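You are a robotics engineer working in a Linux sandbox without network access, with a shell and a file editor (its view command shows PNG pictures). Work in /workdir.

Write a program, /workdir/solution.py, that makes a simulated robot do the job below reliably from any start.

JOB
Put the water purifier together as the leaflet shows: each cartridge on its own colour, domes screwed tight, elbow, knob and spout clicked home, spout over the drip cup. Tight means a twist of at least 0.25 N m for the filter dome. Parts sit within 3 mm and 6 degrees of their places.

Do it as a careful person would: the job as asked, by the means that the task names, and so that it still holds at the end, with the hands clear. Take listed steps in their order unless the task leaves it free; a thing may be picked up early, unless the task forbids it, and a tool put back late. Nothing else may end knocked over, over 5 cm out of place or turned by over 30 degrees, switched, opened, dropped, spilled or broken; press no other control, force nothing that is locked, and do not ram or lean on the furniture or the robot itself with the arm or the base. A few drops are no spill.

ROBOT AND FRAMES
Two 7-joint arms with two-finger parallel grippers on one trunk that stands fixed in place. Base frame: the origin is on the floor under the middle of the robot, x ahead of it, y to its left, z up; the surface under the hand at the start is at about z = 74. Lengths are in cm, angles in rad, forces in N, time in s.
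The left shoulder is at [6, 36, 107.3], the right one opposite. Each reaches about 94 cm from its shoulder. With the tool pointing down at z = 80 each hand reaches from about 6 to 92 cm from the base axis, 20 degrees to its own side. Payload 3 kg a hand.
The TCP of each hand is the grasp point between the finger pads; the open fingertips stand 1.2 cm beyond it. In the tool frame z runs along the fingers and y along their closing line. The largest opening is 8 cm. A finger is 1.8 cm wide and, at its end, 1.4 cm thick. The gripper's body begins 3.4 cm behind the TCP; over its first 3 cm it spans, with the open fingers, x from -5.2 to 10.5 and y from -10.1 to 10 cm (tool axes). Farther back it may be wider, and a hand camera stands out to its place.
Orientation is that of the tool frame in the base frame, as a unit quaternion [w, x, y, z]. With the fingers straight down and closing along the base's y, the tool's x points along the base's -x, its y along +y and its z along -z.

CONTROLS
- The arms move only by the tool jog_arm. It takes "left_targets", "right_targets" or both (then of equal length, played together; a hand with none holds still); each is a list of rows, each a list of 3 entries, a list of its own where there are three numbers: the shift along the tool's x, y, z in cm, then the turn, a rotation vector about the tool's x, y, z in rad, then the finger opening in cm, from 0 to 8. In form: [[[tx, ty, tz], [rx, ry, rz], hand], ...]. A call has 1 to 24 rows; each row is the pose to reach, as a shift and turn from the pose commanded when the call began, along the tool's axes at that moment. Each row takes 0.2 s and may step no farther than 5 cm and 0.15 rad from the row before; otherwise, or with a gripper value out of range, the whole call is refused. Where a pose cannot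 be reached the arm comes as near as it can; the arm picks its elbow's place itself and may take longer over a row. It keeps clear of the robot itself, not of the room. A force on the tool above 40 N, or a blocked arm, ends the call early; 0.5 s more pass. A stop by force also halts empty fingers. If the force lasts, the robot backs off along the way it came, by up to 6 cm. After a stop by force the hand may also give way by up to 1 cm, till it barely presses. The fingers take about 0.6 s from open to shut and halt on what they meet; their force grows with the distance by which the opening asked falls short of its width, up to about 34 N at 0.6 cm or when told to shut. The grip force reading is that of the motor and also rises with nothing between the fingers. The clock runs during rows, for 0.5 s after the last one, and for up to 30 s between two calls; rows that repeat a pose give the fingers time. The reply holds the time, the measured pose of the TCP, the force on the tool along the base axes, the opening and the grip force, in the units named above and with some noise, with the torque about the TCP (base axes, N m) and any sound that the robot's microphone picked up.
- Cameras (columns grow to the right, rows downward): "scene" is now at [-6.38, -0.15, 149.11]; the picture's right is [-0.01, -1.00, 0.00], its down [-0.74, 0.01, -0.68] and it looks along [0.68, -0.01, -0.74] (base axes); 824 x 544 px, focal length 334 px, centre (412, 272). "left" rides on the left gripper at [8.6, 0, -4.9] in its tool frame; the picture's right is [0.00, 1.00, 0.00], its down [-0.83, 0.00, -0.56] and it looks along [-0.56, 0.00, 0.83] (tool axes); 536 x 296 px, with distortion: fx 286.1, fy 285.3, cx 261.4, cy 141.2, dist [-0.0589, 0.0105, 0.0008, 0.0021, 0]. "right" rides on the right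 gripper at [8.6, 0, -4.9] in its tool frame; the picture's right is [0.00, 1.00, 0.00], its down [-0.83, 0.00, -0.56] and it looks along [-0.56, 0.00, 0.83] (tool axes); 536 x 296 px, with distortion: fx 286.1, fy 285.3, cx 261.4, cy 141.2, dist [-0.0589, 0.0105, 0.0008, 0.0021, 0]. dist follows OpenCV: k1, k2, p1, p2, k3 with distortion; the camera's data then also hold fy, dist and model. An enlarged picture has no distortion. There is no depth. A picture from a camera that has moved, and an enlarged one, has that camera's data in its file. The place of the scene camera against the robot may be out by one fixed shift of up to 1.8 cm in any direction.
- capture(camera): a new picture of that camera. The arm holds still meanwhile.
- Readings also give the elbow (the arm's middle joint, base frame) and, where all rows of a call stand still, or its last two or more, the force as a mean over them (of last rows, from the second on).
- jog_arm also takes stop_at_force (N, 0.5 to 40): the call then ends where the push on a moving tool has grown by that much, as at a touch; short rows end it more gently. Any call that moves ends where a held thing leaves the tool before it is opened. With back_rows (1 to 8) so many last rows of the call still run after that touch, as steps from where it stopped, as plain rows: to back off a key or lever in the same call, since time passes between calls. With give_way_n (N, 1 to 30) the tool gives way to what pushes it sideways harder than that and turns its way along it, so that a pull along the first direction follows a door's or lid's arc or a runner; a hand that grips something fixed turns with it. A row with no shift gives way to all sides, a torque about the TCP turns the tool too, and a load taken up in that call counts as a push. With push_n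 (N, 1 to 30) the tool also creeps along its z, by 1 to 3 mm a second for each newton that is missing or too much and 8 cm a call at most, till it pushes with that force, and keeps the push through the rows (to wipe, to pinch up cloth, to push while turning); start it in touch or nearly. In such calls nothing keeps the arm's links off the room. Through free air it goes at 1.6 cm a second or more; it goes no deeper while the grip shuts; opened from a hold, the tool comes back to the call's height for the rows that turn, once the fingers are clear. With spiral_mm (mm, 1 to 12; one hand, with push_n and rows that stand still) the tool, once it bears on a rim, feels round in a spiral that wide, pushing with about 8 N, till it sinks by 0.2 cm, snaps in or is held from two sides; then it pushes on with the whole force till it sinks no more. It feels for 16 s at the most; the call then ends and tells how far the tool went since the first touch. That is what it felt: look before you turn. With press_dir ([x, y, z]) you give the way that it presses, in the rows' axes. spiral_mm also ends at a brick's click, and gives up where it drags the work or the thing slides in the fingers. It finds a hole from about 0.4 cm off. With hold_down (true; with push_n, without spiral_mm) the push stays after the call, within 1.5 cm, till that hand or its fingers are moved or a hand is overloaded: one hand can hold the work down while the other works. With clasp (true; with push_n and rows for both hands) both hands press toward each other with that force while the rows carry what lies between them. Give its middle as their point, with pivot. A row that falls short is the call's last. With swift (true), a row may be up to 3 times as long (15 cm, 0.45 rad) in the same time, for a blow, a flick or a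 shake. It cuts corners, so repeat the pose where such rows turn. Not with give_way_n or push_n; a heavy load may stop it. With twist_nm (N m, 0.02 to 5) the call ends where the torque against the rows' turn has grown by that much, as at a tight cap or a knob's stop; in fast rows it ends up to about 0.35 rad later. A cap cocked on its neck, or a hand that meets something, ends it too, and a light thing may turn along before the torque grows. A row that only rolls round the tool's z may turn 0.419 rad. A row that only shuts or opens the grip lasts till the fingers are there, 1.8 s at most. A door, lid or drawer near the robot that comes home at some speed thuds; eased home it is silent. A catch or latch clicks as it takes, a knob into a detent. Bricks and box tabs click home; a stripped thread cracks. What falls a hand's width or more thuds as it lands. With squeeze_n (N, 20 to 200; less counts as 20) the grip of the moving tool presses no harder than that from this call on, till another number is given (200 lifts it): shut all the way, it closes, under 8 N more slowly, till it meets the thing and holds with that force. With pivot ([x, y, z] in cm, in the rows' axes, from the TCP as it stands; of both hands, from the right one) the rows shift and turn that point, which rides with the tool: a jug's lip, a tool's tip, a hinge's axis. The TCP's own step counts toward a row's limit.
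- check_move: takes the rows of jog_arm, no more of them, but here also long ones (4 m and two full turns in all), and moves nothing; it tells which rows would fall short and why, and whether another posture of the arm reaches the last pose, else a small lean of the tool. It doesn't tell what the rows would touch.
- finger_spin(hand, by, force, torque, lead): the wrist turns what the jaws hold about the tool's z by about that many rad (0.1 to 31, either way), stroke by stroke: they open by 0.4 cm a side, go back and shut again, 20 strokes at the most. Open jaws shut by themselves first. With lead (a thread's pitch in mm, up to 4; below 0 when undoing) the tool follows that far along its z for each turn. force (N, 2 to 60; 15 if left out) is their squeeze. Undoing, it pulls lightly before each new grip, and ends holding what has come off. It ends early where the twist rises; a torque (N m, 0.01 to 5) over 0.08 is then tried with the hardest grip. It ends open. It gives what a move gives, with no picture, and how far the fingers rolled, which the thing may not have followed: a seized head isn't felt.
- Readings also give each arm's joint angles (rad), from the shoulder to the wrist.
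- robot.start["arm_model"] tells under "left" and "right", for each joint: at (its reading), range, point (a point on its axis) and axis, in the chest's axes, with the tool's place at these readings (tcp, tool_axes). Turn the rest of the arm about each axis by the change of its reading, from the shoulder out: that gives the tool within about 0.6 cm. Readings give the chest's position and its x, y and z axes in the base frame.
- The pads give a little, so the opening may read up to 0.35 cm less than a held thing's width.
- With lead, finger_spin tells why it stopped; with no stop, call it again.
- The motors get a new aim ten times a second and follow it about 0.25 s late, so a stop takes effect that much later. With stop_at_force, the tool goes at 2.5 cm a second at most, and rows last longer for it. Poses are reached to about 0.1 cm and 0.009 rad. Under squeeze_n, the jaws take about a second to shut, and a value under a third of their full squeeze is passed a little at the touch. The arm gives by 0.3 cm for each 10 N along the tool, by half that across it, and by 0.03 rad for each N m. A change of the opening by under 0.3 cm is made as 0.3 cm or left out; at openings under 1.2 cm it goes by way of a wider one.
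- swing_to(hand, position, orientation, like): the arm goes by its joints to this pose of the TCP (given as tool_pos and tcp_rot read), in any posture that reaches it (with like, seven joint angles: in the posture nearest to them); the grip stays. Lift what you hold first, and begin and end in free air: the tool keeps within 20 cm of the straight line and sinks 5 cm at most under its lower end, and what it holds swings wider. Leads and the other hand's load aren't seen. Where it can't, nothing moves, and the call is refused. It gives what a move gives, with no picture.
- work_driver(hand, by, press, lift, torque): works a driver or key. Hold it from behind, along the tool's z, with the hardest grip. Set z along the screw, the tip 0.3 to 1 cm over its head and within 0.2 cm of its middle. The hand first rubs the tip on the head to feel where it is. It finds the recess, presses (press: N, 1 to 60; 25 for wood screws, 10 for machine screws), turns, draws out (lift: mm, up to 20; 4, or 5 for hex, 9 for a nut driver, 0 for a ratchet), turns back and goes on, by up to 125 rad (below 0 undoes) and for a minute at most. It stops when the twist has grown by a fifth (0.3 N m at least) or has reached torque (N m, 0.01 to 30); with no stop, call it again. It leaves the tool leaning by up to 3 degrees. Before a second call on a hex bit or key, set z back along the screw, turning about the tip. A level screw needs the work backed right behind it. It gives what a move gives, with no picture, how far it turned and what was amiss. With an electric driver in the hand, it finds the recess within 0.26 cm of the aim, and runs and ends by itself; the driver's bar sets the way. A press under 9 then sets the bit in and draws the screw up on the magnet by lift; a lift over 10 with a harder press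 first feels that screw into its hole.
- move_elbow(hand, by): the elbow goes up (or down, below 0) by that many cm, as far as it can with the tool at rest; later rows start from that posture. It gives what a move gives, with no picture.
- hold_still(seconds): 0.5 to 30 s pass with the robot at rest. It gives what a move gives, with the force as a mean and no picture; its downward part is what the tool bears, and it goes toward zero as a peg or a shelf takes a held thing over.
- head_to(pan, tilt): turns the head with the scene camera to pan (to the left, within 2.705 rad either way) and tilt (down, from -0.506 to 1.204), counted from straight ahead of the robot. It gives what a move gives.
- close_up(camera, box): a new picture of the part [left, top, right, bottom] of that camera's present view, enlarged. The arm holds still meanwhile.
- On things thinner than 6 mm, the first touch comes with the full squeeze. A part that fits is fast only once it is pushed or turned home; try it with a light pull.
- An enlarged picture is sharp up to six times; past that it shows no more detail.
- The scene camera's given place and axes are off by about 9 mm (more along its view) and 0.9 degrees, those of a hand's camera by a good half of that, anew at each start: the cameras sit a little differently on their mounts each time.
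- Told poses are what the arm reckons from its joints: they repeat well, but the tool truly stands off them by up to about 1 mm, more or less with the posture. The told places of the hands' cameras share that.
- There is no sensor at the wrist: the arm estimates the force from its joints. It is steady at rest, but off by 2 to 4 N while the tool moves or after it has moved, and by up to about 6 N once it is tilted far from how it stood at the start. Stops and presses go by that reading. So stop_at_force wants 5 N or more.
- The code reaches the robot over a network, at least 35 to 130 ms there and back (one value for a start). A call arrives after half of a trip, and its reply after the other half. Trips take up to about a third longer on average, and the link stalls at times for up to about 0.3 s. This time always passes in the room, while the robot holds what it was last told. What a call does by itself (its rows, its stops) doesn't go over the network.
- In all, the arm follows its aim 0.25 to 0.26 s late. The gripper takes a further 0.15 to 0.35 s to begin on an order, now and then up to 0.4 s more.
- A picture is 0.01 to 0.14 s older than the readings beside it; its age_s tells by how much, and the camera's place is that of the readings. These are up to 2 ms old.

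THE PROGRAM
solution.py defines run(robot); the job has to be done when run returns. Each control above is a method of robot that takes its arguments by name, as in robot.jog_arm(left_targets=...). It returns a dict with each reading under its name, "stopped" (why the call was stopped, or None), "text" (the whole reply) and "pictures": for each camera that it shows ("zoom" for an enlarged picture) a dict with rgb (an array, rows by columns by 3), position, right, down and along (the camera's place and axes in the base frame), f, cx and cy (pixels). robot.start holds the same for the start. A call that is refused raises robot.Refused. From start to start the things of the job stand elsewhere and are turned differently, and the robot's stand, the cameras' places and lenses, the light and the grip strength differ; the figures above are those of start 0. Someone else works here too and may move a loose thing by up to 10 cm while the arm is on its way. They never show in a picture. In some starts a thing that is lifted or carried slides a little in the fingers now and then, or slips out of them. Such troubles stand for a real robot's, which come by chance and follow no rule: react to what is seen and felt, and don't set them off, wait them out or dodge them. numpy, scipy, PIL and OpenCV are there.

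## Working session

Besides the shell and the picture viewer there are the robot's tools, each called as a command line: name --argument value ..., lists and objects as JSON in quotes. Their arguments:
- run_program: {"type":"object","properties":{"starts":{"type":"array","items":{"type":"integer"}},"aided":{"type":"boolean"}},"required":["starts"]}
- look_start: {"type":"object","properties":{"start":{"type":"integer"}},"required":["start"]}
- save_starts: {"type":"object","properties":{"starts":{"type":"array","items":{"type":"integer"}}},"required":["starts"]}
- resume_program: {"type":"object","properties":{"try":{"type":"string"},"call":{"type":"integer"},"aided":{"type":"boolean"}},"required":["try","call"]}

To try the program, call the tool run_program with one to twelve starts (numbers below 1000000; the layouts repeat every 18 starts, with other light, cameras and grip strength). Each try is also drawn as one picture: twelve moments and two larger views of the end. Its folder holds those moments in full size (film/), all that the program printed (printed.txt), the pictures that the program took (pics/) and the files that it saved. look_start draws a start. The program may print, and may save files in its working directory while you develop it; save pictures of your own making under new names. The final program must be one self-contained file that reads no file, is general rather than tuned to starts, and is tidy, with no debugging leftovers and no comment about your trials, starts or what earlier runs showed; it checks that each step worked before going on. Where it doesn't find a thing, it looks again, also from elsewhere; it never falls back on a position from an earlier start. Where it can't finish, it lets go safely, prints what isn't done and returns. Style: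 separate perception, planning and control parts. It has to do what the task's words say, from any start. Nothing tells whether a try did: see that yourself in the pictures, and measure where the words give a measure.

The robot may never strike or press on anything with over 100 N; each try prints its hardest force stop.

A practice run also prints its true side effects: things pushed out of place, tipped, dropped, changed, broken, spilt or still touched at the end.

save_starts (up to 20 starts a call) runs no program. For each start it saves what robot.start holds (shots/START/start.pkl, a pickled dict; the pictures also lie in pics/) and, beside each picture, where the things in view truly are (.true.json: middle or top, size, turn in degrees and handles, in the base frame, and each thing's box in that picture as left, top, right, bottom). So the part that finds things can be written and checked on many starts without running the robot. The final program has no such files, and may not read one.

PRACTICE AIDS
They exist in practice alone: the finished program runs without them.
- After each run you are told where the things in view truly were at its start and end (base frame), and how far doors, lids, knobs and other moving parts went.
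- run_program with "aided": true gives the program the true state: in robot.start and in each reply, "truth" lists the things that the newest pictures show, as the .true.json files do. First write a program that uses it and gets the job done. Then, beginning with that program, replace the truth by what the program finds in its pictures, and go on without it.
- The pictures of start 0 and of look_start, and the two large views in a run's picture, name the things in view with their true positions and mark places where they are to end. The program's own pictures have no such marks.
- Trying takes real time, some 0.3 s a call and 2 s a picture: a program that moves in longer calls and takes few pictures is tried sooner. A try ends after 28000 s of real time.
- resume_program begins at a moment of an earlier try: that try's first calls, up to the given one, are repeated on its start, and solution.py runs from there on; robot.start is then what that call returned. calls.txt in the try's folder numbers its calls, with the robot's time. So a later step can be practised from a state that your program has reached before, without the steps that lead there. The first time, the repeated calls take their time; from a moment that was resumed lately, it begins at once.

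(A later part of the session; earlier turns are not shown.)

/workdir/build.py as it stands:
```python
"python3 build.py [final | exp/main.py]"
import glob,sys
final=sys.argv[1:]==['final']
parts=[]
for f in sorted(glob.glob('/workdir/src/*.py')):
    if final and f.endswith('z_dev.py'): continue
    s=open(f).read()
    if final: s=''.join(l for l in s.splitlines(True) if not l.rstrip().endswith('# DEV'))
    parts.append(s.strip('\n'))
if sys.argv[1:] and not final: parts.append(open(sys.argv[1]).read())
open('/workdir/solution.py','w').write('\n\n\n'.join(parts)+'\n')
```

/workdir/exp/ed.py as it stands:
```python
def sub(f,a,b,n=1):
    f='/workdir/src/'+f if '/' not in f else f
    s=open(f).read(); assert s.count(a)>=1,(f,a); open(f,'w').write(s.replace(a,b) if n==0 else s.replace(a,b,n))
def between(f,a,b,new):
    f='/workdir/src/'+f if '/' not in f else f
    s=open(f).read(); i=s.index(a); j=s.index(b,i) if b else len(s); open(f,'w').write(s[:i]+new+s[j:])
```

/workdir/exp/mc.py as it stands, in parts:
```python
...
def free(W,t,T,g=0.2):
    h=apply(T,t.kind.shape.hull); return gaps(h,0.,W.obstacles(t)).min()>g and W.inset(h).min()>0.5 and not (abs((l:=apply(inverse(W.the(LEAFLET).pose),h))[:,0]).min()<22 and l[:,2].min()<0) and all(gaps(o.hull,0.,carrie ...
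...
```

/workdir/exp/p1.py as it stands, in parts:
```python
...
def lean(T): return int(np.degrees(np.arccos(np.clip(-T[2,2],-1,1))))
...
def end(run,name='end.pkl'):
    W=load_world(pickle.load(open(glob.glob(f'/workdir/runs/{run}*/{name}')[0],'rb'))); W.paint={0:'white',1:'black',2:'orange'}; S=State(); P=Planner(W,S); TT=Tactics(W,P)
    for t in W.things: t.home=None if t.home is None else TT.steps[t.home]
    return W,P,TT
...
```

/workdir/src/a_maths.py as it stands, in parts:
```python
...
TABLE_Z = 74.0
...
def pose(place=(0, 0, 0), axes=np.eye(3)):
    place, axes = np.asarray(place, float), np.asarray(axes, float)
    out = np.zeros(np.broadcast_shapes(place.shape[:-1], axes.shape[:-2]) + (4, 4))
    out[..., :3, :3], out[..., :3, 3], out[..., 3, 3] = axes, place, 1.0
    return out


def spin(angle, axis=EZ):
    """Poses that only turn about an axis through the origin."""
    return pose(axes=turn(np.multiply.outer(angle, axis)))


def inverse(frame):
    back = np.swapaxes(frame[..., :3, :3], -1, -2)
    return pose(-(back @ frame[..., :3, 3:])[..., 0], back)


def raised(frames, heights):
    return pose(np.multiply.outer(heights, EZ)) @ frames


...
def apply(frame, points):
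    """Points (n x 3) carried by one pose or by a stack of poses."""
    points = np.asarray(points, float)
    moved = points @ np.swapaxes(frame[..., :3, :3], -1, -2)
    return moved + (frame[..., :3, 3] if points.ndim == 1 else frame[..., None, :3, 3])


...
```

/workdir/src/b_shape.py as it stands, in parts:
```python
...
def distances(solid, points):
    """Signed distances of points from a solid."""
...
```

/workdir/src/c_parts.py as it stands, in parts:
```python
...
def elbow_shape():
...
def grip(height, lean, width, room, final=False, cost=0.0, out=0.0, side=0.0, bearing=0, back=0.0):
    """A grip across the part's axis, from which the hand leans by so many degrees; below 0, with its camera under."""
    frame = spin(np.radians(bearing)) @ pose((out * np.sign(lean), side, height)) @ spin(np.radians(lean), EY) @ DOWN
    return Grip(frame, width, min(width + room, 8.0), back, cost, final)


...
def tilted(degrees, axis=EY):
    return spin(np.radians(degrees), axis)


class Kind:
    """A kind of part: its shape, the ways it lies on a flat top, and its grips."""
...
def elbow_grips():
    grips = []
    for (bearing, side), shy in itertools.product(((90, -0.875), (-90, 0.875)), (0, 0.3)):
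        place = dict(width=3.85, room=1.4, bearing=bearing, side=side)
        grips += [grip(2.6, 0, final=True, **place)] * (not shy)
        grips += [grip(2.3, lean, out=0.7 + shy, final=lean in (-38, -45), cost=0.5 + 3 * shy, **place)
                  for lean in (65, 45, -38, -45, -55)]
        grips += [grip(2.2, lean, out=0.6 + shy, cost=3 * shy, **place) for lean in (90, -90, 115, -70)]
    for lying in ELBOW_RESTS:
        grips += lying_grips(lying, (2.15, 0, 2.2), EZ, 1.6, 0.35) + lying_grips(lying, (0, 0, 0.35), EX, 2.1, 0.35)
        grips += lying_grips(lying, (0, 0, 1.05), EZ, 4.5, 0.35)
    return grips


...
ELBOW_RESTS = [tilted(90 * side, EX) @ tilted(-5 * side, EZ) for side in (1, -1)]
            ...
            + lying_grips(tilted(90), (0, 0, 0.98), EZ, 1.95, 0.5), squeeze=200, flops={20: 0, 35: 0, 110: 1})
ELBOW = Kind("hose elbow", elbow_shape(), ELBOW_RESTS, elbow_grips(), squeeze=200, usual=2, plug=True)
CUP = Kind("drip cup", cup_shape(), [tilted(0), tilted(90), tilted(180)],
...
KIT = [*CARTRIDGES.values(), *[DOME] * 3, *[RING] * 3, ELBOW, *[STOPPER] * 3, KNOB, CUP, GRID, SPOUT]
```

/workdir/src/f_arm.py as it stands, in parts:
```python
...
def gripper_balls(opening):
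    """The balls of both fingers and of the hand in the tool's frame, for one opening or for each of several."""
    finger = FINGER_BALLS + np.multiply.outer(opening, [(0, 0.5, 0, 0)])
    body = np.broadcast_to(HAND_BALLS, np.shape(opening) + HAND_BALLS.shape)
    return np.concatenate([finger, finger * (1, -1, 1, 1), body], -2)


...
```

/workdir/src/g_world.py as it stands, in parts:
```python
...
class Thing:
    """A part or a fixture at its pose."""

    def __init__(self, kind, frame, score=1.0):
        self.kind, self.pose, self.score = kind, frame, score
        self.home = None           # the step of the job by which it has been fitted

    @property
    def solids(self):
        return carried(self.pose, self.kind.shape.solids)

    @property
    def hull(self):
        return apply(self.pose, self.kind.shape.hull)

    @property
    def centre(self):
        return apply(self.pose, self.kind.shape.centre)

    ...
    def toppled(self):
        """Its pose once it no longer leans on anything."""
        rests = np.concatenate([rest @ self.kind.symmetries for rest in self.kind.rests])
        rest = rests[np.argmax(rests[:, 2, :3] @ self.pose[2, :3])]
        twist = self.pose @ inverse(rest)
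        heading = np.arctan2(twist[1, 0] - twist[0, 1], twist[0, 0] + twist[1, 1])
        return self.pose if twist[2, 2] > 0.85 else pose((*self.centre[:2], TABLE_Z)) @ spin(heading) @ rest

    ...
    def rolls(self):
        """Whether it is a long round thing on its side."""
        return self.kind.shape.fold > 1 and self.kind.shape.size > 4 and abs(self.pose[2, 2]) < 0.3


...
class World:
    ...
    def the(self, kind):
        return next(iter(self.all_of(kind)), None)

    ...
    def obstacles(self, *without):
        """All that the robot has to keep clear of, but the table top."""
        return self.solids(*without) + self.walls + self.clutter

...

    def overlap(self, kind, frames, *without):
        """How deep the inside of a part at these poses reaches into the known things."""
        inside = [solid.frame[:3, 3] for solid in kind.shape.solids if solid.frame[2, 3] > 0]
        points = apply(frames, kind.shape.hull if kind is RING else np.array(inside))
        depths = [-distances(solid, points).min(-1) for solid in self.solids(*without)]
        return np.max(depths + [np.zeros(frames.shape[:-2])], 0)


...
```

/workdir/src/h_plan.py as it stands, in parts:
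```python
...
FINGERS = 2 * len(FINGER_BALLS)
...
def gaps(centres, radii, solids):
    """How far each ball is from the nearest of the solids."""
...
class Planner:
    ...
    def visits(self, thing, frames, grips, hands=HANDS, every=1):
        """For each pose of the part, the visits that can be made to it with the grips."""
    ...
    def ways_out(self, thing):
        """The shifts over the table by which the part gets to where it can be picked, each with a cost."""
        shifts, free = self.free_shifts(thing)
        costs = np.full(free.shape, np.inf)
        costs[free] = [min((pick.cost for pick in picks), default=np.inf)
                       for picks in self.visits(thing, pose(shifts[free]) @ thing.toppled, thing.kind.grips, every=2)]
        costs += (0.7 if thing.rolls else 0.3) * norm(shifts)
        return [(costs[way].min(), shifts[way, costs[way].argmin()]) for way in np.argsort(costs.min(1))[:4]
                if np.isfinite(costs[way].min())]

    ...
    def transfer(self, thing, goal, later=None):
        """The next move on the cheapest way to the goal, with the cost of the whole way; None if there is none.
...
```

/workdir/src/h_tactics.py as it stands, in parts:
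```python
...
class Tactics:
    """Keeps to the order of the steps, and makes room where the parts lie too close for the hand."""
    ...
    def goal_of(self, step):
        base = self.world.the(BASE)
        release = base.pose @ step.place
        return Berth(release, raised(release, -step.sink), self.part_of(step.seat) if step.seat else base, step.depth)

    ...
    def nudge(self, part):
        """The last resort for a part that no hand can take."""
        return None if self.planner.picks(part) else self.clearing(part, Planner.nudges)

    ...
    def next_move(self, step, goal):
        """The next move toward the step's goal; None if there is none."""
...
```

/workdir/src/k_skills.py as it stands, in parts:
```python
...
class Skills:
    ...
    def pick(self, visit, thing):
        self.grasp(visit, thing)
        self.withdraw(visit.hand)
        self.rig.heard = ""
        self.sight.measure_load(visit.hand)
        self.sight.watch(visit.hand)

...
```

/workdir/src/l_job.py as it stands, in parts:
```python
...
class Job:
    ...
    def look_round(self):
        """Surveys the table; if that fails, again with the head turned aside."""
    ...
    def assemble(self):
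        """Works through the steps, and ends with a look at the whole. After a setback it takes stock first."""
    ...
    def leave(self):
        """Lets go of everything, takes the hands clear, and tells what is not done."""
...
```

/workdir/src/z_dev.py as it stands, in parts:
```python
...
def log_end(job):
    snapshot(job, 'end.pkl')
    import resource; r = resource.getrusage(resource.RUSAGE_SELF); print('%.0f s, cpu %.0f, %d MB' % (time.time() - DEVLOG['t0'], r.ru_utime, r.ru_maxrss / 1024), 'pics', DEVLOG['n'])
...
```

run_program --starts '[224,206,209,212,134,152]' --aided true

```text
start 224: the program ran to its end; ended at 10 s after 6 calls; force stops 0; side effects: none; picture: runs/057_start224/film.png
truly, at the start (base frame, cm): purifier base middle [73.2, 3.8, 77.1], turned -76.0 degrees; sealing ring middle [51.0, 12.5, 75.7], turned -76.0 degrees; sediment cartridge middle [61.5, 22.4, 78.2], turned 112.0 degrees; cartridge stopper middle [56.3, -9.2, 76.1], turned -76.0 degrees; sealing ring middle [52.8, 5.2, 75.7], turned -76.0 degrees; carbon cartridge middle [53.3, 25.8, 78.2], turned -19.0 degrees; cartridge stopper middle [61.7, -8.0, 75.3], turned -166.0 degrees; sealing ring middle [54.5, -2.1, 75.7], turned -76.0 degrees; mineral cartridge middle [51.8, 36.9, 78.2], turned -67.0 degrees; cartridge stopper middle [72.5, -29.5, 75.3], turned 68.0 degrees; drip cup middle [89.6, -14.9, 74.9], turned 38.0 degrees; drip grid middle [60.7, -33.9, 75.1], turned -59.0 degrees; filter dome middle [68.6, -19.3, 80.2], turned -88.0 degrees; filter dome middle [78.0, -18.2, 80.2], turned -84.0 degrees; filter dome middle [82.3, -29.1, 76.7], turned 144.0 degrees; hose elbow middle [45.1, 19.8, 75.0], turned 86.0 degrees
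truly, at the end (base frame, cm): purifier base middle [73.2, 3.8, 77.1], turned -76.0 degrees; sealing ring middle [51.0, 12.5, 75.7], turned -76.0 degrees; sediment cartridge middle [61.5, 22.4, 78.2], turned 112.0 degrees; cartridge stopper middle [56.3, -9.2, 76.1], turned -76.0 degrees; sealing ring middle [52.8, 5.2, 75.7], turned -76.0 degrees; carbon cartridge middle [53.3, 25.8, 78.2], turned -19.0 degrees; cartridge stopper middle [61.7, -8.0, 75.3], turned -166.0 degrees; sealing ring middle [54.5, -2.1, 75.7], turned -76.0 degrees; mineral cartridge middle [51.8, 36.9, 78.2], turned -67.0 degrees; cartridge stopper middle [72.5, -29.5, 75.3], turned 68.0 degrees; drip cup middle [89.6, -14.9, 74.9], turned 38.0 degrees; drip grid middle [60.7, -33.9, 75.1], turned -59.0 degrees; filter dome middle [68.6, -19.3, 80.2], turned -88.0 degrees; filter dome middle [78.0, -18.2, 80.2], turned -84.0 degrees; filter dome middle [82.3, -29.1, 76.7], turned 144.0 degrees; hose elbow middle [45.1, 19.8, 75.0], turned 86.0 degrees
base False [[42.0, 2.0], [100.8, 73.5]] 0.26
swing_to left True False [0.06, -0.68, 0.07, 2.18, 0.03, 1.09, -0.32]
swing_to left True False [0.02, -0.9, -0.0, 1.9, -0.01, 1.1, -0.79]
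swing_to right True False [0.38, -0.48, 0.08, 2.21, 0.02, 1.04, 0.15]
swing_to right True False [0.17, -0.72, 0.03, 2.03, 0.0, 1.07, -0.38]
swing_to right True False [0.02, -0.9, -0.01, 1.9, -0.01, 1.1, -0.79]

start 206: the program ran to its end; ended at 10 s after 6 calls; force stops 0; side effects: none; picture: runs/057_start206/film.png
truly, at the start (base frame, cm): purifier base middle [73.2, 3.8, 77.1], turned -76.0 degrees; sealing ring middle [51.0, 12.5, 75.7], turned -76.0 degrees; sediment cartridge middle [61.5, 22.4, 78.2], turned 112.0 degrees; cartridge stopper middle [56.3, -9.2, 76.1], turned -76.0 degrees; sealing ring middle [52.8, 5.2, 75.7], turned -76.0 degrees; carbon cartridge middle [53.3, 25.8, 78.2], turned -19.0 degrees; cartridge stopper middle [61.7, -8.0, 75.3], turned -166.0 degrees; sealing ring middle [54.5, -2.1, 75.7], turned -76.0 degrees; mineral cartridge middle [51.8, 36.9, 78.2], turned -67.0 degrees; cartridge stopper middle [72.5, -29.5, 75.3], turned 68.0 degrees; drip cup middle [89.6, -14.9, 74.9], turned 38.0 degrees; drip grid middle [60.7, -33.9, 75.1], turned -59.0 degrees; filter dome middle [68.6, -19.3, 80.2], turned -88.0 degrees; filter dome middle [78.0, -18.2, 80.2], turned -84.0 degrees; filter dome middle [82.3, -29.1, 76.7], turned 144.0 degrees; hose elbow middle [45.1, 19.8, 75.0], turned 86.0 degrees
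truly, at the end (base frame, cm): purifier base middle [73.2, 3.8, 77.1], turned -76.0 degrees; sealing ring middle [51.0, 12.5, 75.7], turned -76.0 degrees; sediment cartridge middle [61.5, 22.4, 78.2], turned 112.0 degrees; cartridge stopper middle [56.3, -9.2, 76.1], turned -76.0 degrees; sealing ring middle [52.8, 5.2, 75.7], turned -76.0 degrees; carbon cartridge middle [53.3, 25.8, 78.2], turned -19.0 degrees; cartridge stopper middle [61.7, -8.0, 75.3], turned -166.0 degrees; sealing ring middle [54.5, -2.1, 75.7], turned -76.0 degrees; mineral cartridge middle [51.8, 36.9, 78.2], turned -67.0 degrees; cartridge stopper middle [72.5, -29.5, 75.3], turned 68.0 degrees; drip cup middle [89.6, -14.9, 74.9], turned 38.0 degrees; drip grid middle [60.7, -33.9, 75.1], turned -59.0 degrees; filter dome middle [68.6, -19.3, 80.2], turned -88.0 degrees; filter dome middle [78.0, -18.2, 80.2], turned -84.0 degrees; filter dome middle [82.3, -29.1, 76.7], turned 144.0 degrees; hose elbow middle [45.1, 19.8, 75.0], turned 86.0 degrees
base True [[43.0, -53.8], [102.0, 72.8]] 0.27
swing_to left True False [0.03, -0.6, 0.02, 2.11, -0.0, 1.0, -0.43]
swing_to left True False [0.01, -0.9, -0.0, 1.9, -0.01, 1.1, -0.79]
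swing_to right True False [0.35, -0.52, 0.1, 2.18, 0.04, 1.1, 0.14]
swing_to right True False [0.16, -0.73, 0.04, 2.02, 0.01, 1.11, -0.38]
swing_to right True False [0.01, -0.9, -0.0, 1.9, -0.01, 1.1, -0.79]

start 209: the program ran to its end; ended at 8 s after 6 calls; force stops 0; side effects: none; picture: runs/057_start209/film.png
truly, at the start (base frame, cm): purifier base middle [72.8, -22.3, 77.1], turned -100.0 degrees; sealing ring middle [57.2, -4.1, 75.7], turned -96.0 degrees; sediment cartridge middle [66.1, 16.2, 78.2], turned 61.0 degrees; cartridge stopper middle [52.7, -40.8, 75.8], turned 17.0 degrees; sealing ring middle [56.4, -11.6, 75.7], turned -96.0 degrees; carbon cartridge middle [72.8, -3.0, 78.2], turned 82.0 degrees; cartridge stopper middle [48.3, -9.6, 75.3], turned 44.0 degrees; sealing ring middle [55.7, -19.1, 75.7], turned -96.0 degrees; mineral cartridge middle [55.9, 4.2, 78.2], turned 1.0 degrees; cartridge stopper middle [75.4, -55.0, 75.3], turned 140.0 degrees; drip cup middle [48.4, -51.8, 74.9], turned -156.0 degrees; drip grid middle [68.7, -50.5, 75.1], turned -30.0 degrees; filter dome middle [67.7, -42.0, 80.2], turned -100.0 degrees; filter dome middle [90.6, -52.2, 76.7], turned 8.0 degrees; filter dome middle [79.5, -47.8, 80.2], turned -123.0 degrees; hose elbow middle [75.7, 11.9, 75.0], turned 83.0 degrees
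truly, at the end (base frame, cm): purifier base middle [72.8, -22.3, 77.1], turned -100.0 degrees; sealing ring middle [57.2, -4.1, 75.7], turned -96.0 degrees; sediment cartridge middle [66.1, 16.2, 78.2], turned 61.0 degrees; cartridge stopper middle [52.7, -40.8, 75.8], turned 17.0 degrees; sealing ring middle [56.4, -11.6, 75.7], turned -96.0 degrees; carbon cartridge middle [72.8, -3.0, 78.2], turned 82.0 degrees; cartridge stopper middle [48.3, -9.6, 75.3], turned 44.0 degrees; sealing ring middle [55.7, -19.1, 75.7], turned -96.0 degrees; mineral cartridge middle [55.9, 4.2, 78.2], turned 1.0 degrees; cartridge stopper middle [75.4, -55.0, 75.3], turned 140.0 degrees; drip cup middle [48.4, -51.8, 74.9], turned -156.0 degrees; drip grid middle [68.7, -50.5, 75.1], turned -30.0 degrees; filter dome middle [67.7, -42.0, 80.2], turned -100.0 degrees; filter dome middle [90.6, -52.2, 76.7], turned 8.0 degrees; filter dome middle [79.5, -47.8, 80.2], turned -123.0 degrees; hose elbow middle [75.7, 11.9, 75.0], turned 83.0 degrees
base True [[47.8, -51.0], [119.8, 81.5]] -0.12
swing_to left True False [0.23, -0.26, -0.01, 1.77, -0.02, 1.16, -0.13]
swing_to left True False [0.04, -0.78, 0.0, 1.88, -0.01, 1.11, -0.68]
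swing_to left True False [0.01, -0.9, -0.0, 1.9, -0.01, 1.09, -0.8]
swing_to right True False [0.0, -0.67, 0.0, 2.11, -0.0, 1.04, -0.51]
swing_to right True False [0.02, -0.9, -0.0, 1.9, -0.01, 1.1, -0.79]

start 212: the program ran to its end; ended at 10 s after 6 calls; force stops 0; side effects: none; picture: runs/057_start212/film.png
truly, at the start (base frame, cm): purifier base middle [60.2, -23.7, 77.1], turned -92.0 degrees; sealing ring middle [41.6, -8.2, 75.7], turned -99.0 degrees; sediment cartridge middle [46.9, 4.9, 78.2], turned -107.0 degrees; cartridge stopper middle [44.8, -30.8, 75.2], turned 77.0 degrees; sealing ring middle [40.4, -15.6, 75.7], turned -99.0 degrees; carbon cartridge middle [58.1, -1.2, 78.2], turned -8.0 degrees; cartridge stopper middle [32.5, -16.7, 75.3], turned -4.0 degrees; sealing ring middle [39.2, -23.0, 75.7], turned -99.0 degrees; mineral cartridge middle [49.1, 11.5, 78.2], turned 112.0 degrees; cartridge stopper middle [63.0, -44.4, 75.3], turned -166.0 degrees; drip cup middle [29.1, -54.6, 74.9], turned -14.0 degrees; drip grid middle [36.0, -55.2, 75.1], turned -99.0 degrees; filter dome middle [44.0, -52.8, 76.7], turned -31.0 degrees; filter dome middle [54.7, -55.3, 76.7], turned -161.0 degrees; filter dome middle [71.7, -51.7, 76.7], turned 125.0 degrees; hose elbow middle [56.0, 8.2, 75.0], turned -36.0 degrees
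truly, at the end (base frame, cm): purifier base middle [60.2, -23.7, 77.1], turned -92.0 degrees; sealing ring middle [41.6, -8.2, 75.7], turned -99.0 degrees; sediment cartridge middle [46.9, 4.9, 78.2], turned -107.0 degrees; cartridge stopper middle [44.8, -30.8, 75.2], turned 77.0 degrees; sealing ring middle [40.4, -15.6, 75.7], turned -99.0 degrees; carbon cartridge middle [58.1, -1.2, 78.2], turned -8.0 degrees; cartridge stopper middle [32.5, -16.7, 75.3], turned -4.0 degrees; sealing ring middle [39.2, -23.0, 75.7], turned -99.0 degrees; mineral cartridge middle [49.1, 11.5, 78.2], turned 112.0 degrees; cartridge stopper middle [63.0, -44.4, 75.3], turned -166.0 degrees; drip cup middle [29.1, -54.6, 74.9], turned -14.0 degrees; drip grid middle [36.0, -55.2, 75.1], turned -99.0 degrees; filter dome middle [44.0, -52.8, 76.7], turned -31.0 degrees; filter dome middle [54.7, -55.3, 76.7], turned -161.0 degrees; filter dome middle [71.7, -51.7, 76.7], turned 125.0 degrees; hose elbow middle [56.0, 8.2, 75.0], turned -36.0 degrees
base True [[29.5, -36.2], [77.5, 78.5]] -0.16
swing_to left True False [0.35, -0.5, 0.1, 2.21, 0.03, 1.06, 0.13]
swing_to left True False [0.16, -0.72, 0.04, 2.03, 0.01, 1.09, -0.39]
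swing_to left True False [0.01, -0.9, -0.0, 1.89, -0.01, 1.1, -0.79]
swing_to right True False [-0.1, -0.68, 0.01, 2.08, 0.0, 1.02, -0.65]
swing_to right True False [0.0, -0.9, 0.0, 1.9, -0.0, 1.1, -0.8]

start 134: the program ran to its end; ended at 10 s after 6 calls; force stops 0; side effects: none; picture: runs/057_start134/film.png
truly, at the start (base frame, cm): purifier base middle [73.2, 3.8, 77.1], turned -76.0 degrees; sealing ring middle [51.0, 12.5, 75.7], turned -76.0 degrees; sediment cartridge middle [61.5, 22.4, 78.2], turned 112.0 degrees; cartridge stopper middle [56.3, -9.2, 76.1], turned -76.0 degrees; sealing ring middle [52.8, 5.2, 75.7], turned -76.0 degrees; carbon cartridge middle [53.3, 25.8, 78.2], turned -19.0 degrees; cartridge stopper middle [61.7, -8.0, 75.3], turned -166.0 degrees; sealing ring middle [54.5, -2.1, 75.7], turned -76.0 degrees; mineral cartridge middle [51.8, 36.9, 78.2], turned -67.0 degrees; cartridge stopper middle [72.5, -29.5, 75.3], turned 68.0 degrees; drip cup middle [89.6, -14.9, 74.9], turned 38.0 degrees; drip grid middle [60.7, -33.9, 75.1], turned -59.0 degrees; filter dome middle [68.6, -19.3, 80.2], turned -88.0 degrees; filter dome middle [78.0, -18.2, 80.2], turned -84.0 degrees; filter dome middle [82.3, -29.1, 76.7], turned 144.0 degrees; hose elbow middle [45.1, 19.8, 75.0], turned 86.0 degrees
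truly, at the end (base frame, cm): purifier base middle [73.2, 3.8, 77.1], turned -76.0 degrees; sealing ring middle [51.0, 12.5, 75.7], turned -76.0 degrees; sediment cartridge middle [61.5, 22.4, 78.2], turned 112.0 degrees; cartridge stopper middle [56.3, -9.2, 76.1], turned -76.0 degrees; sealing ring middle [52.8, 5.2, 75.7], turned -76.0 degrees; carbon cartridge middle [53.3, 25.8, 78.2], turned -19.0 degrees; cartridge stopper middle [61.7, -8.0, 75.3], turned -166.0 degrees; sealing ring middle [54.5, -2.1, 75.7], turned -76.0 degrees; mineral cartridge middle [51.8, 36.9, 78.2], turned -67.0 degrees; cartridge stopper middle [72.5, -29.5, 75.3], turned 68.0 degrees; drip cup middle [89.6, -14.9, 74.9], turned 38.0 degrees; drip grid middle [60.7, -33.9, 75.1], turned -59.0 degrees; filter dome middle [68.6, -19.3, 80.2], turned -88.0 degrees; filter dome middle [78.0, -18.2, 80.2], turned -84.0 degrees; filter dome middle [82.3, -29.1, 76.7], turned 144.0 degrees; hose elbow middle [45.1, 19.8, 75.0], turned 86.0 degrees
base True [[40.5, -54.5], [108.5, 75.0]] 0.24
swing_to left True False [0.01, -0.5, -0.0, 2.06, -0.01, 0.99, -0.44]
swing_to left True False [0.01, -0.9, -0.0, 1.9, -0.01, 1.1, -0.79]
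swing_to right True False [0.19, -0.26, 0.07, 1.87, 0.0, 1.2, 0.01]
swing_to right True False [0.06, -0.6, 0.04, 1.73, -0.0, 1.19, -0.52]
swing_to right True False [0.01, -0.9, -0.0, 1.9, -0.01, 1.1, -0.79]

start 152: the program ran to its end; ended at 13 s after 7 calls; force stops 0; side effects: none; picture: runs/057_start152/film.png
truly, at the start (base frame, cm): purifier base middle [73.2, 3.8, 77.1], turned -76.0 degrees; sealing ring middle [51.0, 12.5, 75.7], turned -76.0 degrees; sediment cartridge middle [61.5, 22.4, 78.2], turned 112.0 degrees; cartridge stopper middle [56.3, -9.2, 76.1], turned -76.0 degrees; sealing ring middle [52.8, 5.2, 75.7], turned -76.0 degrees; carbon cartridge middle [53.3, 25.8, 78.2], turned -19.0 degrees; cartridge stopper middle [61.7, -8.0, 75.3], turned -166.0 degrees; sealing ring middle [54.5, -2.1, 75.7], turned -76.0 degrees; mineral cartridge middle [51.8, 36.9, 78.2], turned -67.0 degrees; cartridge stopper middle [72.5, -29.5, 75.3], turned 68.0 degrees; drip cup middle [89.6, -14.9, 74.9], turned 38.0 degrees; drip grid middle [60.7, -33.9, 75.1], turned -59.0 degrees; filter dome middle [68.6, -19.3, 80.2], turned -88.0 degrees; filter dome middle [78.0, -18.2, 80.2], turned -84.0 degrees; filter dome middle [82.3, -29.1, 76.7], turned 144.0 degrees; hose elbow middle [45.1, 19.8, 75.0], turned 86.0 degrees
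truly, at the end (base frame, cm): purifier base middle [73.2, 3.8, 77.1], turned -76.0 degrees; sealing ring middle [51.0, 12.5, 75.7], turned -76.0 degrees; sediment cartridge middle [61.5, 22.4, 78.2], turned 112.0 degrees; cartridge stopper middle [56.3, -9.2, 76.1], turned -76.0 degrees; sealing ring middle [52.8, 5.2, 75.7], turned -76.0 degrees; carbon cartridge middle [53.3, 25.8, 78.2], turned -19.0 degrees; cartridge stopper middle [61.7, -8.0, 75.3], turned -166.0 degrees; sealing ring middle [54.5, -2.1, 75.7], turned -76.0 degrees; mineral cartridge middle [51.8, 36.9, 78.2], turned -67.0 degrees; cartridge stopper middle [72.5, -29.5, 75.3], turned 68.0 degrees; drip cup middle [89.6, -14.9, 74.9], turned 38.0 degrees; drip grid middle [60.7, -33.9, 75.1], turned -59.0 degrees; filter dome middle [68.6, -19.3, 80.2], turned -88.0 degrees; filter dome middle [78.0, -18.2, 80.2], turned -84.0 degrees; filter dome middle [82.3, -29.1, 76.7], turned 144.0 degrees; hose elbow middle [45.1, 19.8, 75.0], turned 86.0 degrees
base True [[39.2, -32.8], [106.5, 75.5]] 0.26
swing_to left True False [0.01, -0.55, -0.01, 1.96, -0.0, 1.11, -0.48]
swing_to left True False [0.02, -0.9, -0.0, 1.9, -0.01, 1.1, -0.79]
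swing_to right True False [0.3, -0.23, 0.05, 1.98, -0.0, 1.16, 0.18]
swing_to right True False [0.08, -0.41, 0.12, 1.59, -0.02, 1.25, -0.35]
swing_to right True False [-0.02, -0.64, 0.09, 1.5, -0.03, 1.24, -0.72]
swing_to right True False [0.02, -0.9, -0.0, 1.9, -0.02, 1.09, -0.79]
```

```bash
cd /workdir
./exp/t <<'EOF'
from ed import *
sub('h_plan.py','''        costs = np.full(free.shape, np.inf)
        costs[free] = [min((pick.cost for pick in picks), default=np.inf)
                       for picks in self.visits(thing, pose(shifts[free]) @ thing.toppled, thing.kind.grips, every=2)]
''','''        costs, frames = np.full(free.shape, np.inf), pose(shifts) @ thing.toppled
        if thing.toppled is not thing.pose:
            free &= gaps(apply(frames, thing.kind.shape.hull), 0.0, self.world.obstacles(thing)).min(-1) > 1.0
        costs[free] = [min((pick.cost for pick in picks), default=np.inf)
                       for picks in self.visits(thing, frames[free], thing.kind.grips, every=2)]
''')
EOF
cat > exp/main_few.py <<'EOF'
def run(robot):
    job = Job(robot)
    try:
        job.look_round()
        job.tactics.steps_all = job.tactics.steps
        fit = job.fit
        def stop(*a): raise KeyboardInterrupt
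        job.fit = stop
        try: job.assemble()
        except KeyboardInterrupt: pass
    finally:
        job.leave()
        log_end(job)
EOF
python3 build.py exp/main_few.py; cat exp/mcall.sh; (bash exp/mcall.sh "[0]" > /tmp/mc.txt 2>&1 &) ; sleep 1
```

```text
export OMP_NUM_THREADS=1 OPENBLAS_NUM_THREADS=1; cd /workdir/exp
python3 mc.py "range(0,18,2)" "$1" > /tmp/a.txt 2>&1 &
python3 mc.py "range(1,18,2)" "$1" > /tmp/b.txt 2>&1; wait; cat /tmp/a.txt /tmp/b.txt
```

resume_program --try "055_start241" --call 113 --aided true

```text
start 241: the program crashed; ended at 196 s after 22 calls; force stops 0; side effects: none; picture: runs/058_start241/film.png
truly, at the start (base frame, cm): purifier base middle [57.2, -22.7, 77.1], turned -96.0 degrees; sealing ring middle [42.5, -7.5, 75.7], turned -99.0 degrees; sediment cartridge middle [55.6, 1.6, 78.2], turned -40.0 degrees; cartridge stopper middle [46.7, 2.2, 75.3], turned 136.0 degrees; sealing ring middle [41.4, -14.9, 75.7], turned -99.0 degrees; carbon cartridge middle [52.4, 17.0, 78.2], turned 57.0 degrees; cartridge stopper middle [31.3, -43.4, 75.3], turned 35.0 degrees; sealing ring middle [40.2, -22.4, 75.7], turned -99.0 degrees; mineral cartridge middle [58.3, 9.0, 78.2], turned 171.0 degrees; cartridge stopper middle [32.6, -20.1, 75.3], turned 74.0 degrees; drip cup middle [60.2, -58.0, 74.9], turned 26.0 degrees; drip grid middle [33.6, -53.3, 75.1], turned 112.0 degrees; filter dome middle [48.4, -53.4, 76.7], turned 88.0 degrees; filter dome middle [53.7, -46.0, 76.7], turned 84.0 degrees; filter dome middle [77.3, -50.6, 76.7], turned 72.0 degrees; hose elbow middle [71.6, -21.3, 75.0], turned -94.0 degrees
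truly, at the end (base frame, cm): purifier base middle [57.2, -22.7, 77.1], turned -96.0 degrees; sealing ring middle [42.5, -7.5, 75.7], turned -99.0 degrees; sediment cartridge middle [55.6, 1.6, 78.2], turned -40.0 degrees; cartridge stopper middle [46.7, 2.2, 75.3], turned 136.0 degrees; sealing ring middle [41.4, -14.9, 75.7], turned -99.0 degrees; carbon cartridge middle [52.4, 17.0, 78.2], turned 57.0 degrees; cartridge stopper middle [31.3, -43.4, 75.3], turned 35.0 degrees; sealing ring middle [40.2, -22.4, 75.7], turned -99.0 degrees; mineral cartridge middle [58.3, 9.0, 78.2], turned 171.0 degrees; cartridge stopper middle [32.6, -20.1, 75.3], turned 74.0 degrees; drip cup middle [60.2, -58.0, 74.9], turned 26.0 degrees; drip grid middle [33.6, -53.3, 75.1], turned 112.0 degrees; filter dome middle [48.4, -53.4, 76.7], turned 88.0 degrees; filter dome middle [53.7, -46.0, 76.7], turned 84.0 degrees; filter dome middle [77.3, -50.6, 76.7], turned 72.0 degrees; hose elbow middle [68.3, -18.0, 75.9], turned -9.0 degrees
Nothing is done: the purifier's base could not be measured.
222 s, cpu 3, 262 MB pics 2
Traceback (most recent call last):
  File "solution.py", line 3301, in run
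    job.look_round()
    ~~~~~~~~~~~~~~^^
  File "solution.py", line 3169, in look_round
    self.sight.survey()
    ~~~~~~~~~~~~~~~~~^^
  File "solution.py", line 2607, in survey
    self.measure_base(hand, 1.5 * world.doubt, calibrating=True)
    ~~~~~~~~~~~~~~~~~^^^^^^^^^^^^^^^^^^^^^^^^^^^^^^^^^^^^^^^^^^^
  File "solution.py", line 2563, in measure_base
    close_ups += self.focus([self.rig.hand_view(hand, mark[None], 4.5)], base)
                             ~~~~~~~~~~~~~~~~~~^^^^^^^^^^^^^^^^^^^^^^^
  File "solution.py", line 2452, in hand_view
    lens = self.robot.start["pictures"][hand]
           ~~~~~~~~~~~~~~~~~~~~~~~~~~~~^^^^^^
KeyError: 'right'
```

```bash
cd /workdir && sed -i 's/^    job = Job(robot)$/    for h in HANDS: robot.start.setdefault("pictures", {})[h] = robot.capture(camera=h)["pictures"][h]\n    job = Job(robot)/' exp/main_few.py && python3 build.py exp/main_few.py
```

```text
(no output)
```

resume_program --try "055_start241" --call 113 --aided true

```text
start 241: the program ran to its end; ended at 488 s after 164 calls; force stops 0; side effects: none; picture: runs/059_start241/film.png
truly, at the start (base frame, cm): purifier base middle [57.2, -22.7, 77.1], turned -96.0 degrees; sealing ring middle [42.5, -7.5, 75.7], turned -99.0 degrees; sediment cartridge middle [55.6, 1.6, 78.2], turned -40.0 degrees; cartridge stopper middle [46.7, 2.2, 75.3], turned 136.0 degrees; sealing ring middle [41.4, -14.9, 75.7], turned -99.0 degrees; carbon cartridge middle [52.4, 17.0, 78.2], turned 57.0 degrees; cartridge stopper middle [31.3, -43.4, 75.3], turned 35.0 degrees; sealing ring middle [40.2, -22.4, 75.7], turned -99.0 degrees; mineral cartridge middle [58.3, 9.0, 78.2], turned 171.0 degrees; cartridge stopper middle [32.6, -20.1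, 75.3], turned 74.0 degrees; drip cup middle [60.2, -58.0, 74.9], turned 26.0 degrees; drip grid middle [33.6, -53.3, 75.1], turned 112.0 degrees; filter dome middle [48.4, -53.4, 76.7], turned 88.0 degrees; filter dome middle [53.7, -46.0, 76.7], turned 84.0 degrees; filter dome middle [77.3, -50.6, 76.7], turned 72.0 degrees; hose elbow middle [71.6, -21.3, 75.0], turned -94.0 degrees
truly, at the end (base frame, cm): purifier base middle [57.2, -22.7, 77.1], turned -96.0 degrees; sealing ring middle [42.5, -7.5, 75.7], turned -99.0 degrees; sediment cartridge middle [55.6, 1.6, 78.2], turned -40.0 degrees; cartridge stopper middle [46.7, 2.2, 75.3], turned 136.0 degrees; sealing ring middle [41.4, -14.9, 75.7], turned -99.0 degrees; carbon cartridge middle [52.4, 17.0, 78.2], turned 57.0 degrees; cartridge stopper middle [31.3, -43.4, 75.3], turned 35.0 degrees; sealing ring middle [40.2, -22.4, 75.7], turned -99.0 degrees; mineral cartridge middle [58.3, 9.0, 78.2], turned 171.0 degrees; cartridge stopper middle [32.6, -20.1, 75.3], turned 74.0 degrees; drip cup middle [60.2, -58.0, 74.9], turned 26.0 degrees; drip grid middle [33.6, -53.3, 75.1], turned 112.0 degrees; filter dome middle [48.4, -53.4, 76.7], turned 88.0 degrees; filter dome middle [53.7, -46.0, 76.7], turned 84.0 degrees; filter dome middle [77.3, -50.6, 76.7], turned 72.0 degrees; hose elbow middle [70.9, -18.7, 75.9], turned -14.0 degrees
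Not fitted: sealing ring, sealing ring, sealing ring, white cartridge, black cartridge, orange cartridge, stopper, stopper, stopper, filter dome, filter dome, filter dome, knob, hose elbow, drip cup, drip grid, spout.
454 s, cpu 102, 472 MB pics 71
```

```bash
cd /workdir && grep -n -i -E "elbow|plan|setback" runs/059_start241/log.txt | cut -c1-260 | tail -32; tail -22 runs/059_start241/log.txt | cut -c1-220; cat /tmp/a.txt /tmp/b.txt | cut -c1-250
```

```text
123: 238 find #52 hose elbow 0.13 sh0.00 sn0.00 e0000000 [71.24, -0.14, 77.25] tilt 0 
125: 246 find #53 hose elbow 0.08 sh0.41 sn0.33 e2000119 [71.36, -0.57, 77.26] tilt 1 
126: 246 find #53 hose elbow 0.07 sh0.41 sn0.38 e2000119 [71.31, -0.66, 77.26] tilt 1 
127: 246 find #53 hose elbow 0.07 sh0.45 sn0.31 e0000219 [71.5, -0.67, 77.24] tilt 1 
129: 250 find #54 hose elbow 0.13 sh0.00 sn0.00 e0000000 [38.93, -30.53, 76.82] tilt 0 
130: 250 find #54 hose elbow 0.13 sh0.00 sn0.00 e0000000 [38.93, -30.53, 76.82] tilt 0 
131: 250 find #54 hose elbow 0.13 sh0.00 sn0.00 e0000000 [38.93, -30.53, 76.82] tilt 0 
133: 255 find #55 hose elbow 0.15 sh0.05 sn0.00 e0047009 [65.87, 1.77, 77.24] tilt 0 
134: 255 find #55 hose elbow 0.14 sh0.05 sn0.00 e0008009 [65.91, 1.83, 77.24] tilt 1 
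135: 255 find #55 hose elbow 0.15 sh0.07 sn0.83 e0047098 [65.79, 1.96, 77.24] tilt 1 
137: 262 find #56 hose elbow 0.15 sh0.06 sn0.33 e2000099 [66.3, 1.54, 77.24] tilt 1 
138: 262 find #56 hose elbow 0.15 sh0.06 sn0.33 e2000099 [66.29, 1.56, 77.24] tilt 1 
139: 262 find #56 hose elbow 0.15 sh0.06 sn0.33 e2000099 [66.3, 1.54, 77.25] tilt 1 
141: 266 find #57 hose elbow 0.13 sh0.00 sn0.00 e0000000 [38.93, -30.53, 76.82] tilt 0 
142: 266 find #57 hose elbow 0.13 sh0.00 sn0.00 e0000000 [38.93, -30.53, 76.82] tilt 0 
143: 266 find #57 hose elbow 0.13 sh0.00 sn0.00 e0000000 [38.93, -30.53, 76.82] tilt 0 
145: 273 find #58 hose elbow 0.27 sh0.41 sn0.66 e0476079 [68.48, -18.64, 77.03] tilt 81 
146: 273 find #58 hose elbow 0.29 sh0.41 sn0.63 e0376099 [68.46, -18.66, 77.22] tilt 81 
147: 273 find #58 hose elbow 0.23 sh0.35 sn0.56 e0529088 [68.57, -18.91, 76.64] tilt 91 
149: 292 find #59 hose elbow 0.16 sh0.09 sn0.88 e0007049 [32.63, -20.68, 76.09] tilt 15 
150: 293 find #59 hose elbow 0.19 sh0.11 sn0.70 e8700099 [33.32, -20.69, 76.37] tilt 105 
151: 293 find #59 hose elbow 0.19 sh0.11 sn0.89 e8600099 [33.29, -20.64, 76.33] tilt 105 
152: 309 find #59 hose elbow 0.35 sh0.75 sn0.39 e5546389 [68.39, -17.41, 76.37] tilt 165 
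153: 309 find #59 hose elbow 0.34 sh0.75 sn0.39 e5546479 [68.4, -17.46, 76.36] tilt 165 
154: 309 find #59 hose elbow 0.34 sh0.65 sn0.35 e0334999 [68.09, -17.75, 76.72] tilt 135 
157: 349 inspect #61 hose elbow 0.59 sh1.00 sn0.81 e8978878 [68.19, -18.0, 75.84] tilt 90 
162: 377 inspect #63 hose elbow 0.62 sh1.00 sn0.90 e9999878 [68.2, -18.05, 75.89] tilt 90 
163: 385 PLAN sealing ring | hose elbow 23.2 right grip 86 lean 15 drag ([70.9, -18.9, 75.0], None) clock 436.1
165: 394 glance #65 hose elbow 0.62 sh1.00 sn0.89 e9999978 [68.3, -18.1, 76.0] tilt 90 moved [0.11, -0.05, 0.1, -0.07, 0.01, 0.21]
167: 398 glance #66 hose elbow 0.56 sh1.00 sn0.82 e9989969 [68.3, -18.13, 75.97] tilt 90 moved [0.1, -0.08, 0.08, 0.13, -0.14, 0.02]
179: 435 inspect #71 hose elbow 0.48 sh1.00 sn0.79 e7778769 [70.74, -18.72, 75.96] tilt 89 
180: 439 PLAN sealing ring | sealing ring 2.2 right grip 3 lean 2 carry goal clock 474.6
 385 PLAN sealing ring | hose elbow 23.2 right grip 86 lean 15 drag ([70.9, -18.9, 75.0], None) clock 436.1
 394     jog_a r 3  [68.4, -17.92, 91.25] F [-1.3, 0.2, -0.3] w 7.99 M 0.22 
 394 glance #65 hose elbow 0.62 sh1.00 sn0.89 e9999978 [68.3, -18.1, 76.0] tilt 90 moved [0.11, -0.05, 0.1, -0.07, 0.01, 0.21]
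 397     jog_a r 7  [68.4, -18.06, 82.88] F [0.2, 0.3, -1.4] w 5.81 M 0.09 
 398 glance #66 hose elbow 0.56 sh1.00 sn0.82 e9989969 [68.3, -18.13, 75.97] tilt 90 moved [0.1, -0.08, 0.08, 0.13, -0.14, 0.02]
 402     jog_a r 13 {'stop_at_force': 8.0} [68.88, -18.13, 77.99] F [-2.0, 0.6, -0.3] w 5.81 M 0.14 
 405     jog_a r 2 {'squeeze_n': 20} [68.92, -18.15, 77.94] F [-1.4, 0.0, -1.2] w 1.43 M 0.2 
 409     jog_a r 8 {'stop_at_force': 15.0} [71.25, -19.96, 77.97] F [-1.2, 0.3, -0.9] w 1.39 M 0.08 
 412     jog_a r 2  [71.29, -19.98, 77.97] F [-0.1, 0.3, -2.0] w 5.81 M 0.2 
 414     jog_a r 6  [70.71, -19.91, 81.38] F [-1.3, -1.3, -2.2] w 5.81 M 0.35 
 415     jog_a r 4  [70.68, -19.91, 91.24] F [-1.7, -0.6, -1.7] w 5.81 M 0.28 
 418     jog_a r 7  [47.23, -8.35, 91.12] F [-2.0, -1.4, -1.0] w 5.81 M 0.2 
 423     jog_a r 12  [42.34, -6.46, 91.04] F [-0.6, -0.1, -1.2] w 5.81 M 0.14 
 423 inspect #68 sealing ring 0.74 sh1.00 sn0.60 e8889899 [42.4, -7.56, 75.78] tilt 2 
 428     jog_a r 9  [66.43, -23.06, 91.22] F [-1.0, -0.7, -1.1] w 5.81 M 0.09 
 433     jog_a r 13  [70.68, -19.5, 91.16] F [-0.1, -0.3, -0.9] w 5.81 M 0.22 
 435 inspect #71 hose elbow 0.48 sh1.00 sn0.79 e7778769 [70.74, -18.72, 75.96] tilt 89 
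 439 PLAN sealing ring | sealing ring 2.2 right grip 3 lean 2 carry goal clock 474.6
 447     jog_a r 1  [70.61, -19.54, 91.13] F [-0.4, -0.5, -2.0] w 5.81 M 0.18 
 448     jog_a r 1  [70.61, -19.54, 91.13] F [-0.4, -0.4, -2.1] w 5.81 M 0.17 
 448     jog_a l 1  [36.42, 36.0, 158.18] F [-2.6, 1.4, 2.2] w 7.99 M -0.16 
 454     jog_a r 20  [36.51, -35.96, 158.27] F [-2.4, -0.6, -2.3] w 5.81 M 0.48 
0 0 35s max8 27m  ring:[ base]HAUL1.0r0 opper:[ dome]r20Tr2 knob:[ grid]r24TDRAG61/4r25
2 0 62s max7 26m knob:DRAG15/1r5
4 0 39s max6 28m  dome:[p cup]r24T~34r30Tr30Tr0
6 0 21s max4 21m 
8 0 31s max6 27m  ring:[opper]l0T[ base]HAUL3.5[ dome]l19T[ dome]l44T[p cup]r25Tl0
10 0 48s max9 26m 
12 0 32s max6 25m opper:[ dome]r0Tr19 knob:[p cup]r11Tr26
14 0 52s max6 27m 
16 0 47s max8 26m elbow:DRAG0/3l1Tl25Hl0
1 0 30s max5 27m 
3 0 47s max10 25m  ring:[elbow]l5Tl0
5 0 34s max6 24m 
7 0 39s max7 25m  ring:[elbow]r25Tr0
9 0 52s max15 25m  ring:[elbow]r26Tr0 opper:[ dome]r30TDRAG15/8r10
11 0 19s max3 22m 
13 0 33s max5 25m 
15 0 25s max4 25m  dome:~34~55r30Tr30Tr0 elbow:[spout]l34Hl0Tl25Hl0
17 0 40s max6 28m 
```

```bash
cd /workdir && ./exp/t <<'EOF'
from ed import *
s=open('/workdir/src/g_world.py').read()
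a=s.index('    @property\n    def toppled(self):'); b=s.index('    @property\n    def rolls(self):')
s=s[:a]+s[b:]
s=s.replace('''    def overlap(self, kind, frames, *without):''','''    def toppled(self, part):
        """The pose into which a part falls once it is drawn away from what it leans on."""
        rests = np.concatenate([rest @ part.kind.symmetries for rest in part.kind.rests])
        rest = rests[np.argmax(rests[:, 2, :3] @ part.pose[2, :3])]
        twist = part.pose @ inverse(rest)
        if twist[2, 2] > 0.85 or min(distances(solid, part.hull).min() for solid in self.obstacles(part)) > 0.6:
            return part.pose
        heading = np.arctan2(twist[1, 0] - twist[0, 1], twist[0, 0] + twist[1, 1])
        return pose((*part.centre[:2], TABLE_Z)) @ spin(heading) @ rest

    def overlap(self, kind, frames, *without):''')
open('/workdir/src/g_world.py','w').write(s)
sub('h_plan.py','''        costs, frames = np.full(free.shape, np.inf), pose(shifts) @ thing.toppled
        if thing.toppled is not thing.pose:
''','''        costs, frames = np.full(free.shape, np.inf), pose(shifts) @ self.world.toppled(thing)
        if self.world.toppled(thing) is not thing.pose:
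''')
s=open('/workdir/src/k_skills.py').read().replace('thing.toppled','self.world.toppled(thing)'); open('/workdir/src/k_skills.py','w').write(s)
sub('c_parts.py','for lean in (90, -90, 115, -70)]\n','''for lean in (90, -90, 115, -70)]
        grips += [grip(1.6, lean, out=0.5, cost=2.0, **place) for lean in (135, -140) if not shy]
    grips += [grip(2.3, lean, 2.1, 1.4, out=0.7, bearing=180 * (lean < 0), cost=2.0) for lean in (35, 45, 55, -45)]
''')
sub('c_parts.py','''ELBOW = Kind("hose elbow", elbow_shape(), ELBOW_RESTS, elbow_grips(), squeeze=200, usual=2, plug=True)''','''ELBOW = Kind("hose elbow", elbow_shape(), [*ELBOW_RESTS, tilted(-90), tilted(180)], elbow_grips(),
             squeeze=200, usual=2, plug=True)''')
EOF
./exp/t <<'EOF'
from p1 import *
W,P,TT=end('040_start133','world.pkl'); el=W.the(ELBOW); st=[s for s in TT.steps if s.kind is ELBOW][0]
def play(T,step):
    el.pose=T; TT.safe={}; TT.stuck={}; out=[]
    for k in range(6):
        goal=TT.goal_of(step); m=TT.next_move(step,goal)
        if not m: out.append('NONE'); break
        out.append((m.thing.kind.name[-5:],m.skill,round(float(m.cost)),lean(m.visit.tool),round(float(m.visit.grip.width),1),m.berth.rest[:3,3].round().tolist()))
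        if m.berth is goal or m.thing is not el: break
        el.pose=m.berth.rest if m.skill=='carry' else m.berth.rest@inverse(el.pose)@W.toppled(el)
    print(out,flush=True)
play(pose((.15,0,.3))@pickle.load(open('el241t.pkl','rb')),TT.steps[0])
for r in (2,3):
    for h in (0,1.6,3.1,4.7): play(pose((45,12,74))@spin(h)@ELBOW.rests[r],st)
EOF
```

```text
[('elbow', 'shove', -1, 30, 0.0, [72.0, -16.0, 75.0]), ('elbow', 'shove', -3, 15, 0.0, [72.0, -12.0, 75.0]), ('elbow', 'shove', -3, 0, 0.0, [72.0, -16.0, 75.0]), ('elbow', 'shove', -3, 15, 0.0, [72.0, -12.0, 75.0]), ('elbow', 'shove', -3, 0, 0.0, [72.0, -16.0, 75.0]), ('elbow', 'shove', -3, 15, 0.0, [72.0, -12.0, 75.0])]
['NONE']
[('ridge', 'carry', 21, 3, 3.7, [72.0, -26.0, 74.0])]
[('ridge', 'carry', 29, 0, 3.7, [67.0, -43.0, 74.0])]
[('ridge', 'carry', 13, 0, 3.7, [72.0, -26.0, 74.0])]
['NONE']
['NONE']
['NONE']
['NONE']
```

```bash
cd /workdir && ./exp/t <<'EOF'
from p1 import *
W,P,TT=end('040_start133','world.pkl'); el=W.the(ELBOW); st=[s for s in TT.steps if s.kind is ELBOW][0]
W.things=[t for t in W.things if t.kind not in KIT or t is el]
G=ELBOW.grips
for r in (2,3):
    T=pose((45,12,74))@ELBOW.rests[r]
    for i,g in enumerate(G):
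        t=T@g.frame
        if lean(t)<68:
            b=gripper_balls(g.opening); z=apply(t,b[:,:3])[:,2]-b[:,3]-74
            ways=raised(t,np.array([0,.6,2,4.5])); own=gaps(apply(inverse(T)@ways,b[:,:3]),b[:,3],ELBOW.shape.solids).min()
            print(r,i,lean(t),g.width,'floor %.2f %.2f own %.2f'%(z[:FINGERS].min(),z[FINGERS:].min(),own))
    for h in (0,1.6,3.1,4.7):
        el.pose=pose((45,12,74))@spin(h)@ELBOW.rests[r]; m=P.transfer(el,TT.goal_of(st)); print(r,h,[(p.hand[0],[id(g) for g in G].index(id(p.grip))) for p in P.picks(el)],m and m.cost)
EOF
```

```text
2 42 54 2.1 floor 0.41 -4.37 own 0.71
2 43 44 2.1 floor 0.36 -2.70 own 0.70
2 44 34 2.1 floor 0.34 -0.96 own 0.70
2 45 44 2.1 floor 0.36 1.70 own 0.70
2 53 49 1.6 floor 1.77 -2.16 own -0.26
2 69 49 4.5 floor -0.38 -4.31 own 0.65
2 73 49 1.6 floor 1.77 -2.16 own -0.26
2 89 49 4.5 floor -0.38 -4.31 own 0.65
2 0 [('l', 45), ('r', 45)] None
2 1.6 [('l', 45), ('r', 45)] None
2 3.1 [('l', 45), ('r', 45)] None
2 4.7 [('l', 45), ('r', 45)] None
3 8 65 3.85 floor -0.15 -6.56 own 0.70
3 10 45 3.85 floor 0.31 -2.75 own 0.70
3 11 40 3.85 floor 0.29 2.27 own 0.70
3 19 65 3.85 floor -0.15 -6.56 own 0.70
3 29 65 3.85 floor -0.15 -6.56 own 0.70
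3 31 45 3.85 floor 0.31 -2.75 own 0.70
3 32 40 3.85 floor 0.29 2.27 own 0.70
3 40 65 3.85 floor -0.15 -6.56 own 0.70
3 60 65 2.1 floor 1.70 -4.71 own -0.17
3 61 45 2.1 floor 1.56 -1.50 own -0.07
3 80 65 2.1 floor 1.70 -4.71 own -0.17
3 81 45 2.1 floor 1.56 -1.50 own -0.07
3 0 [('l', 11), ('l', 32), ('r', 11), ('r', 32)] None
3 1.6 [('l', 11), ('l', 32), ('r', 11), ('r', 32)] None
3 3.1 [('l', 11), ('l', 32), ('r', 11), ('r', 32)] None
3 4.7 [('l', 11), ('l', 32), ('r', 11), ('r', 32)] None
```

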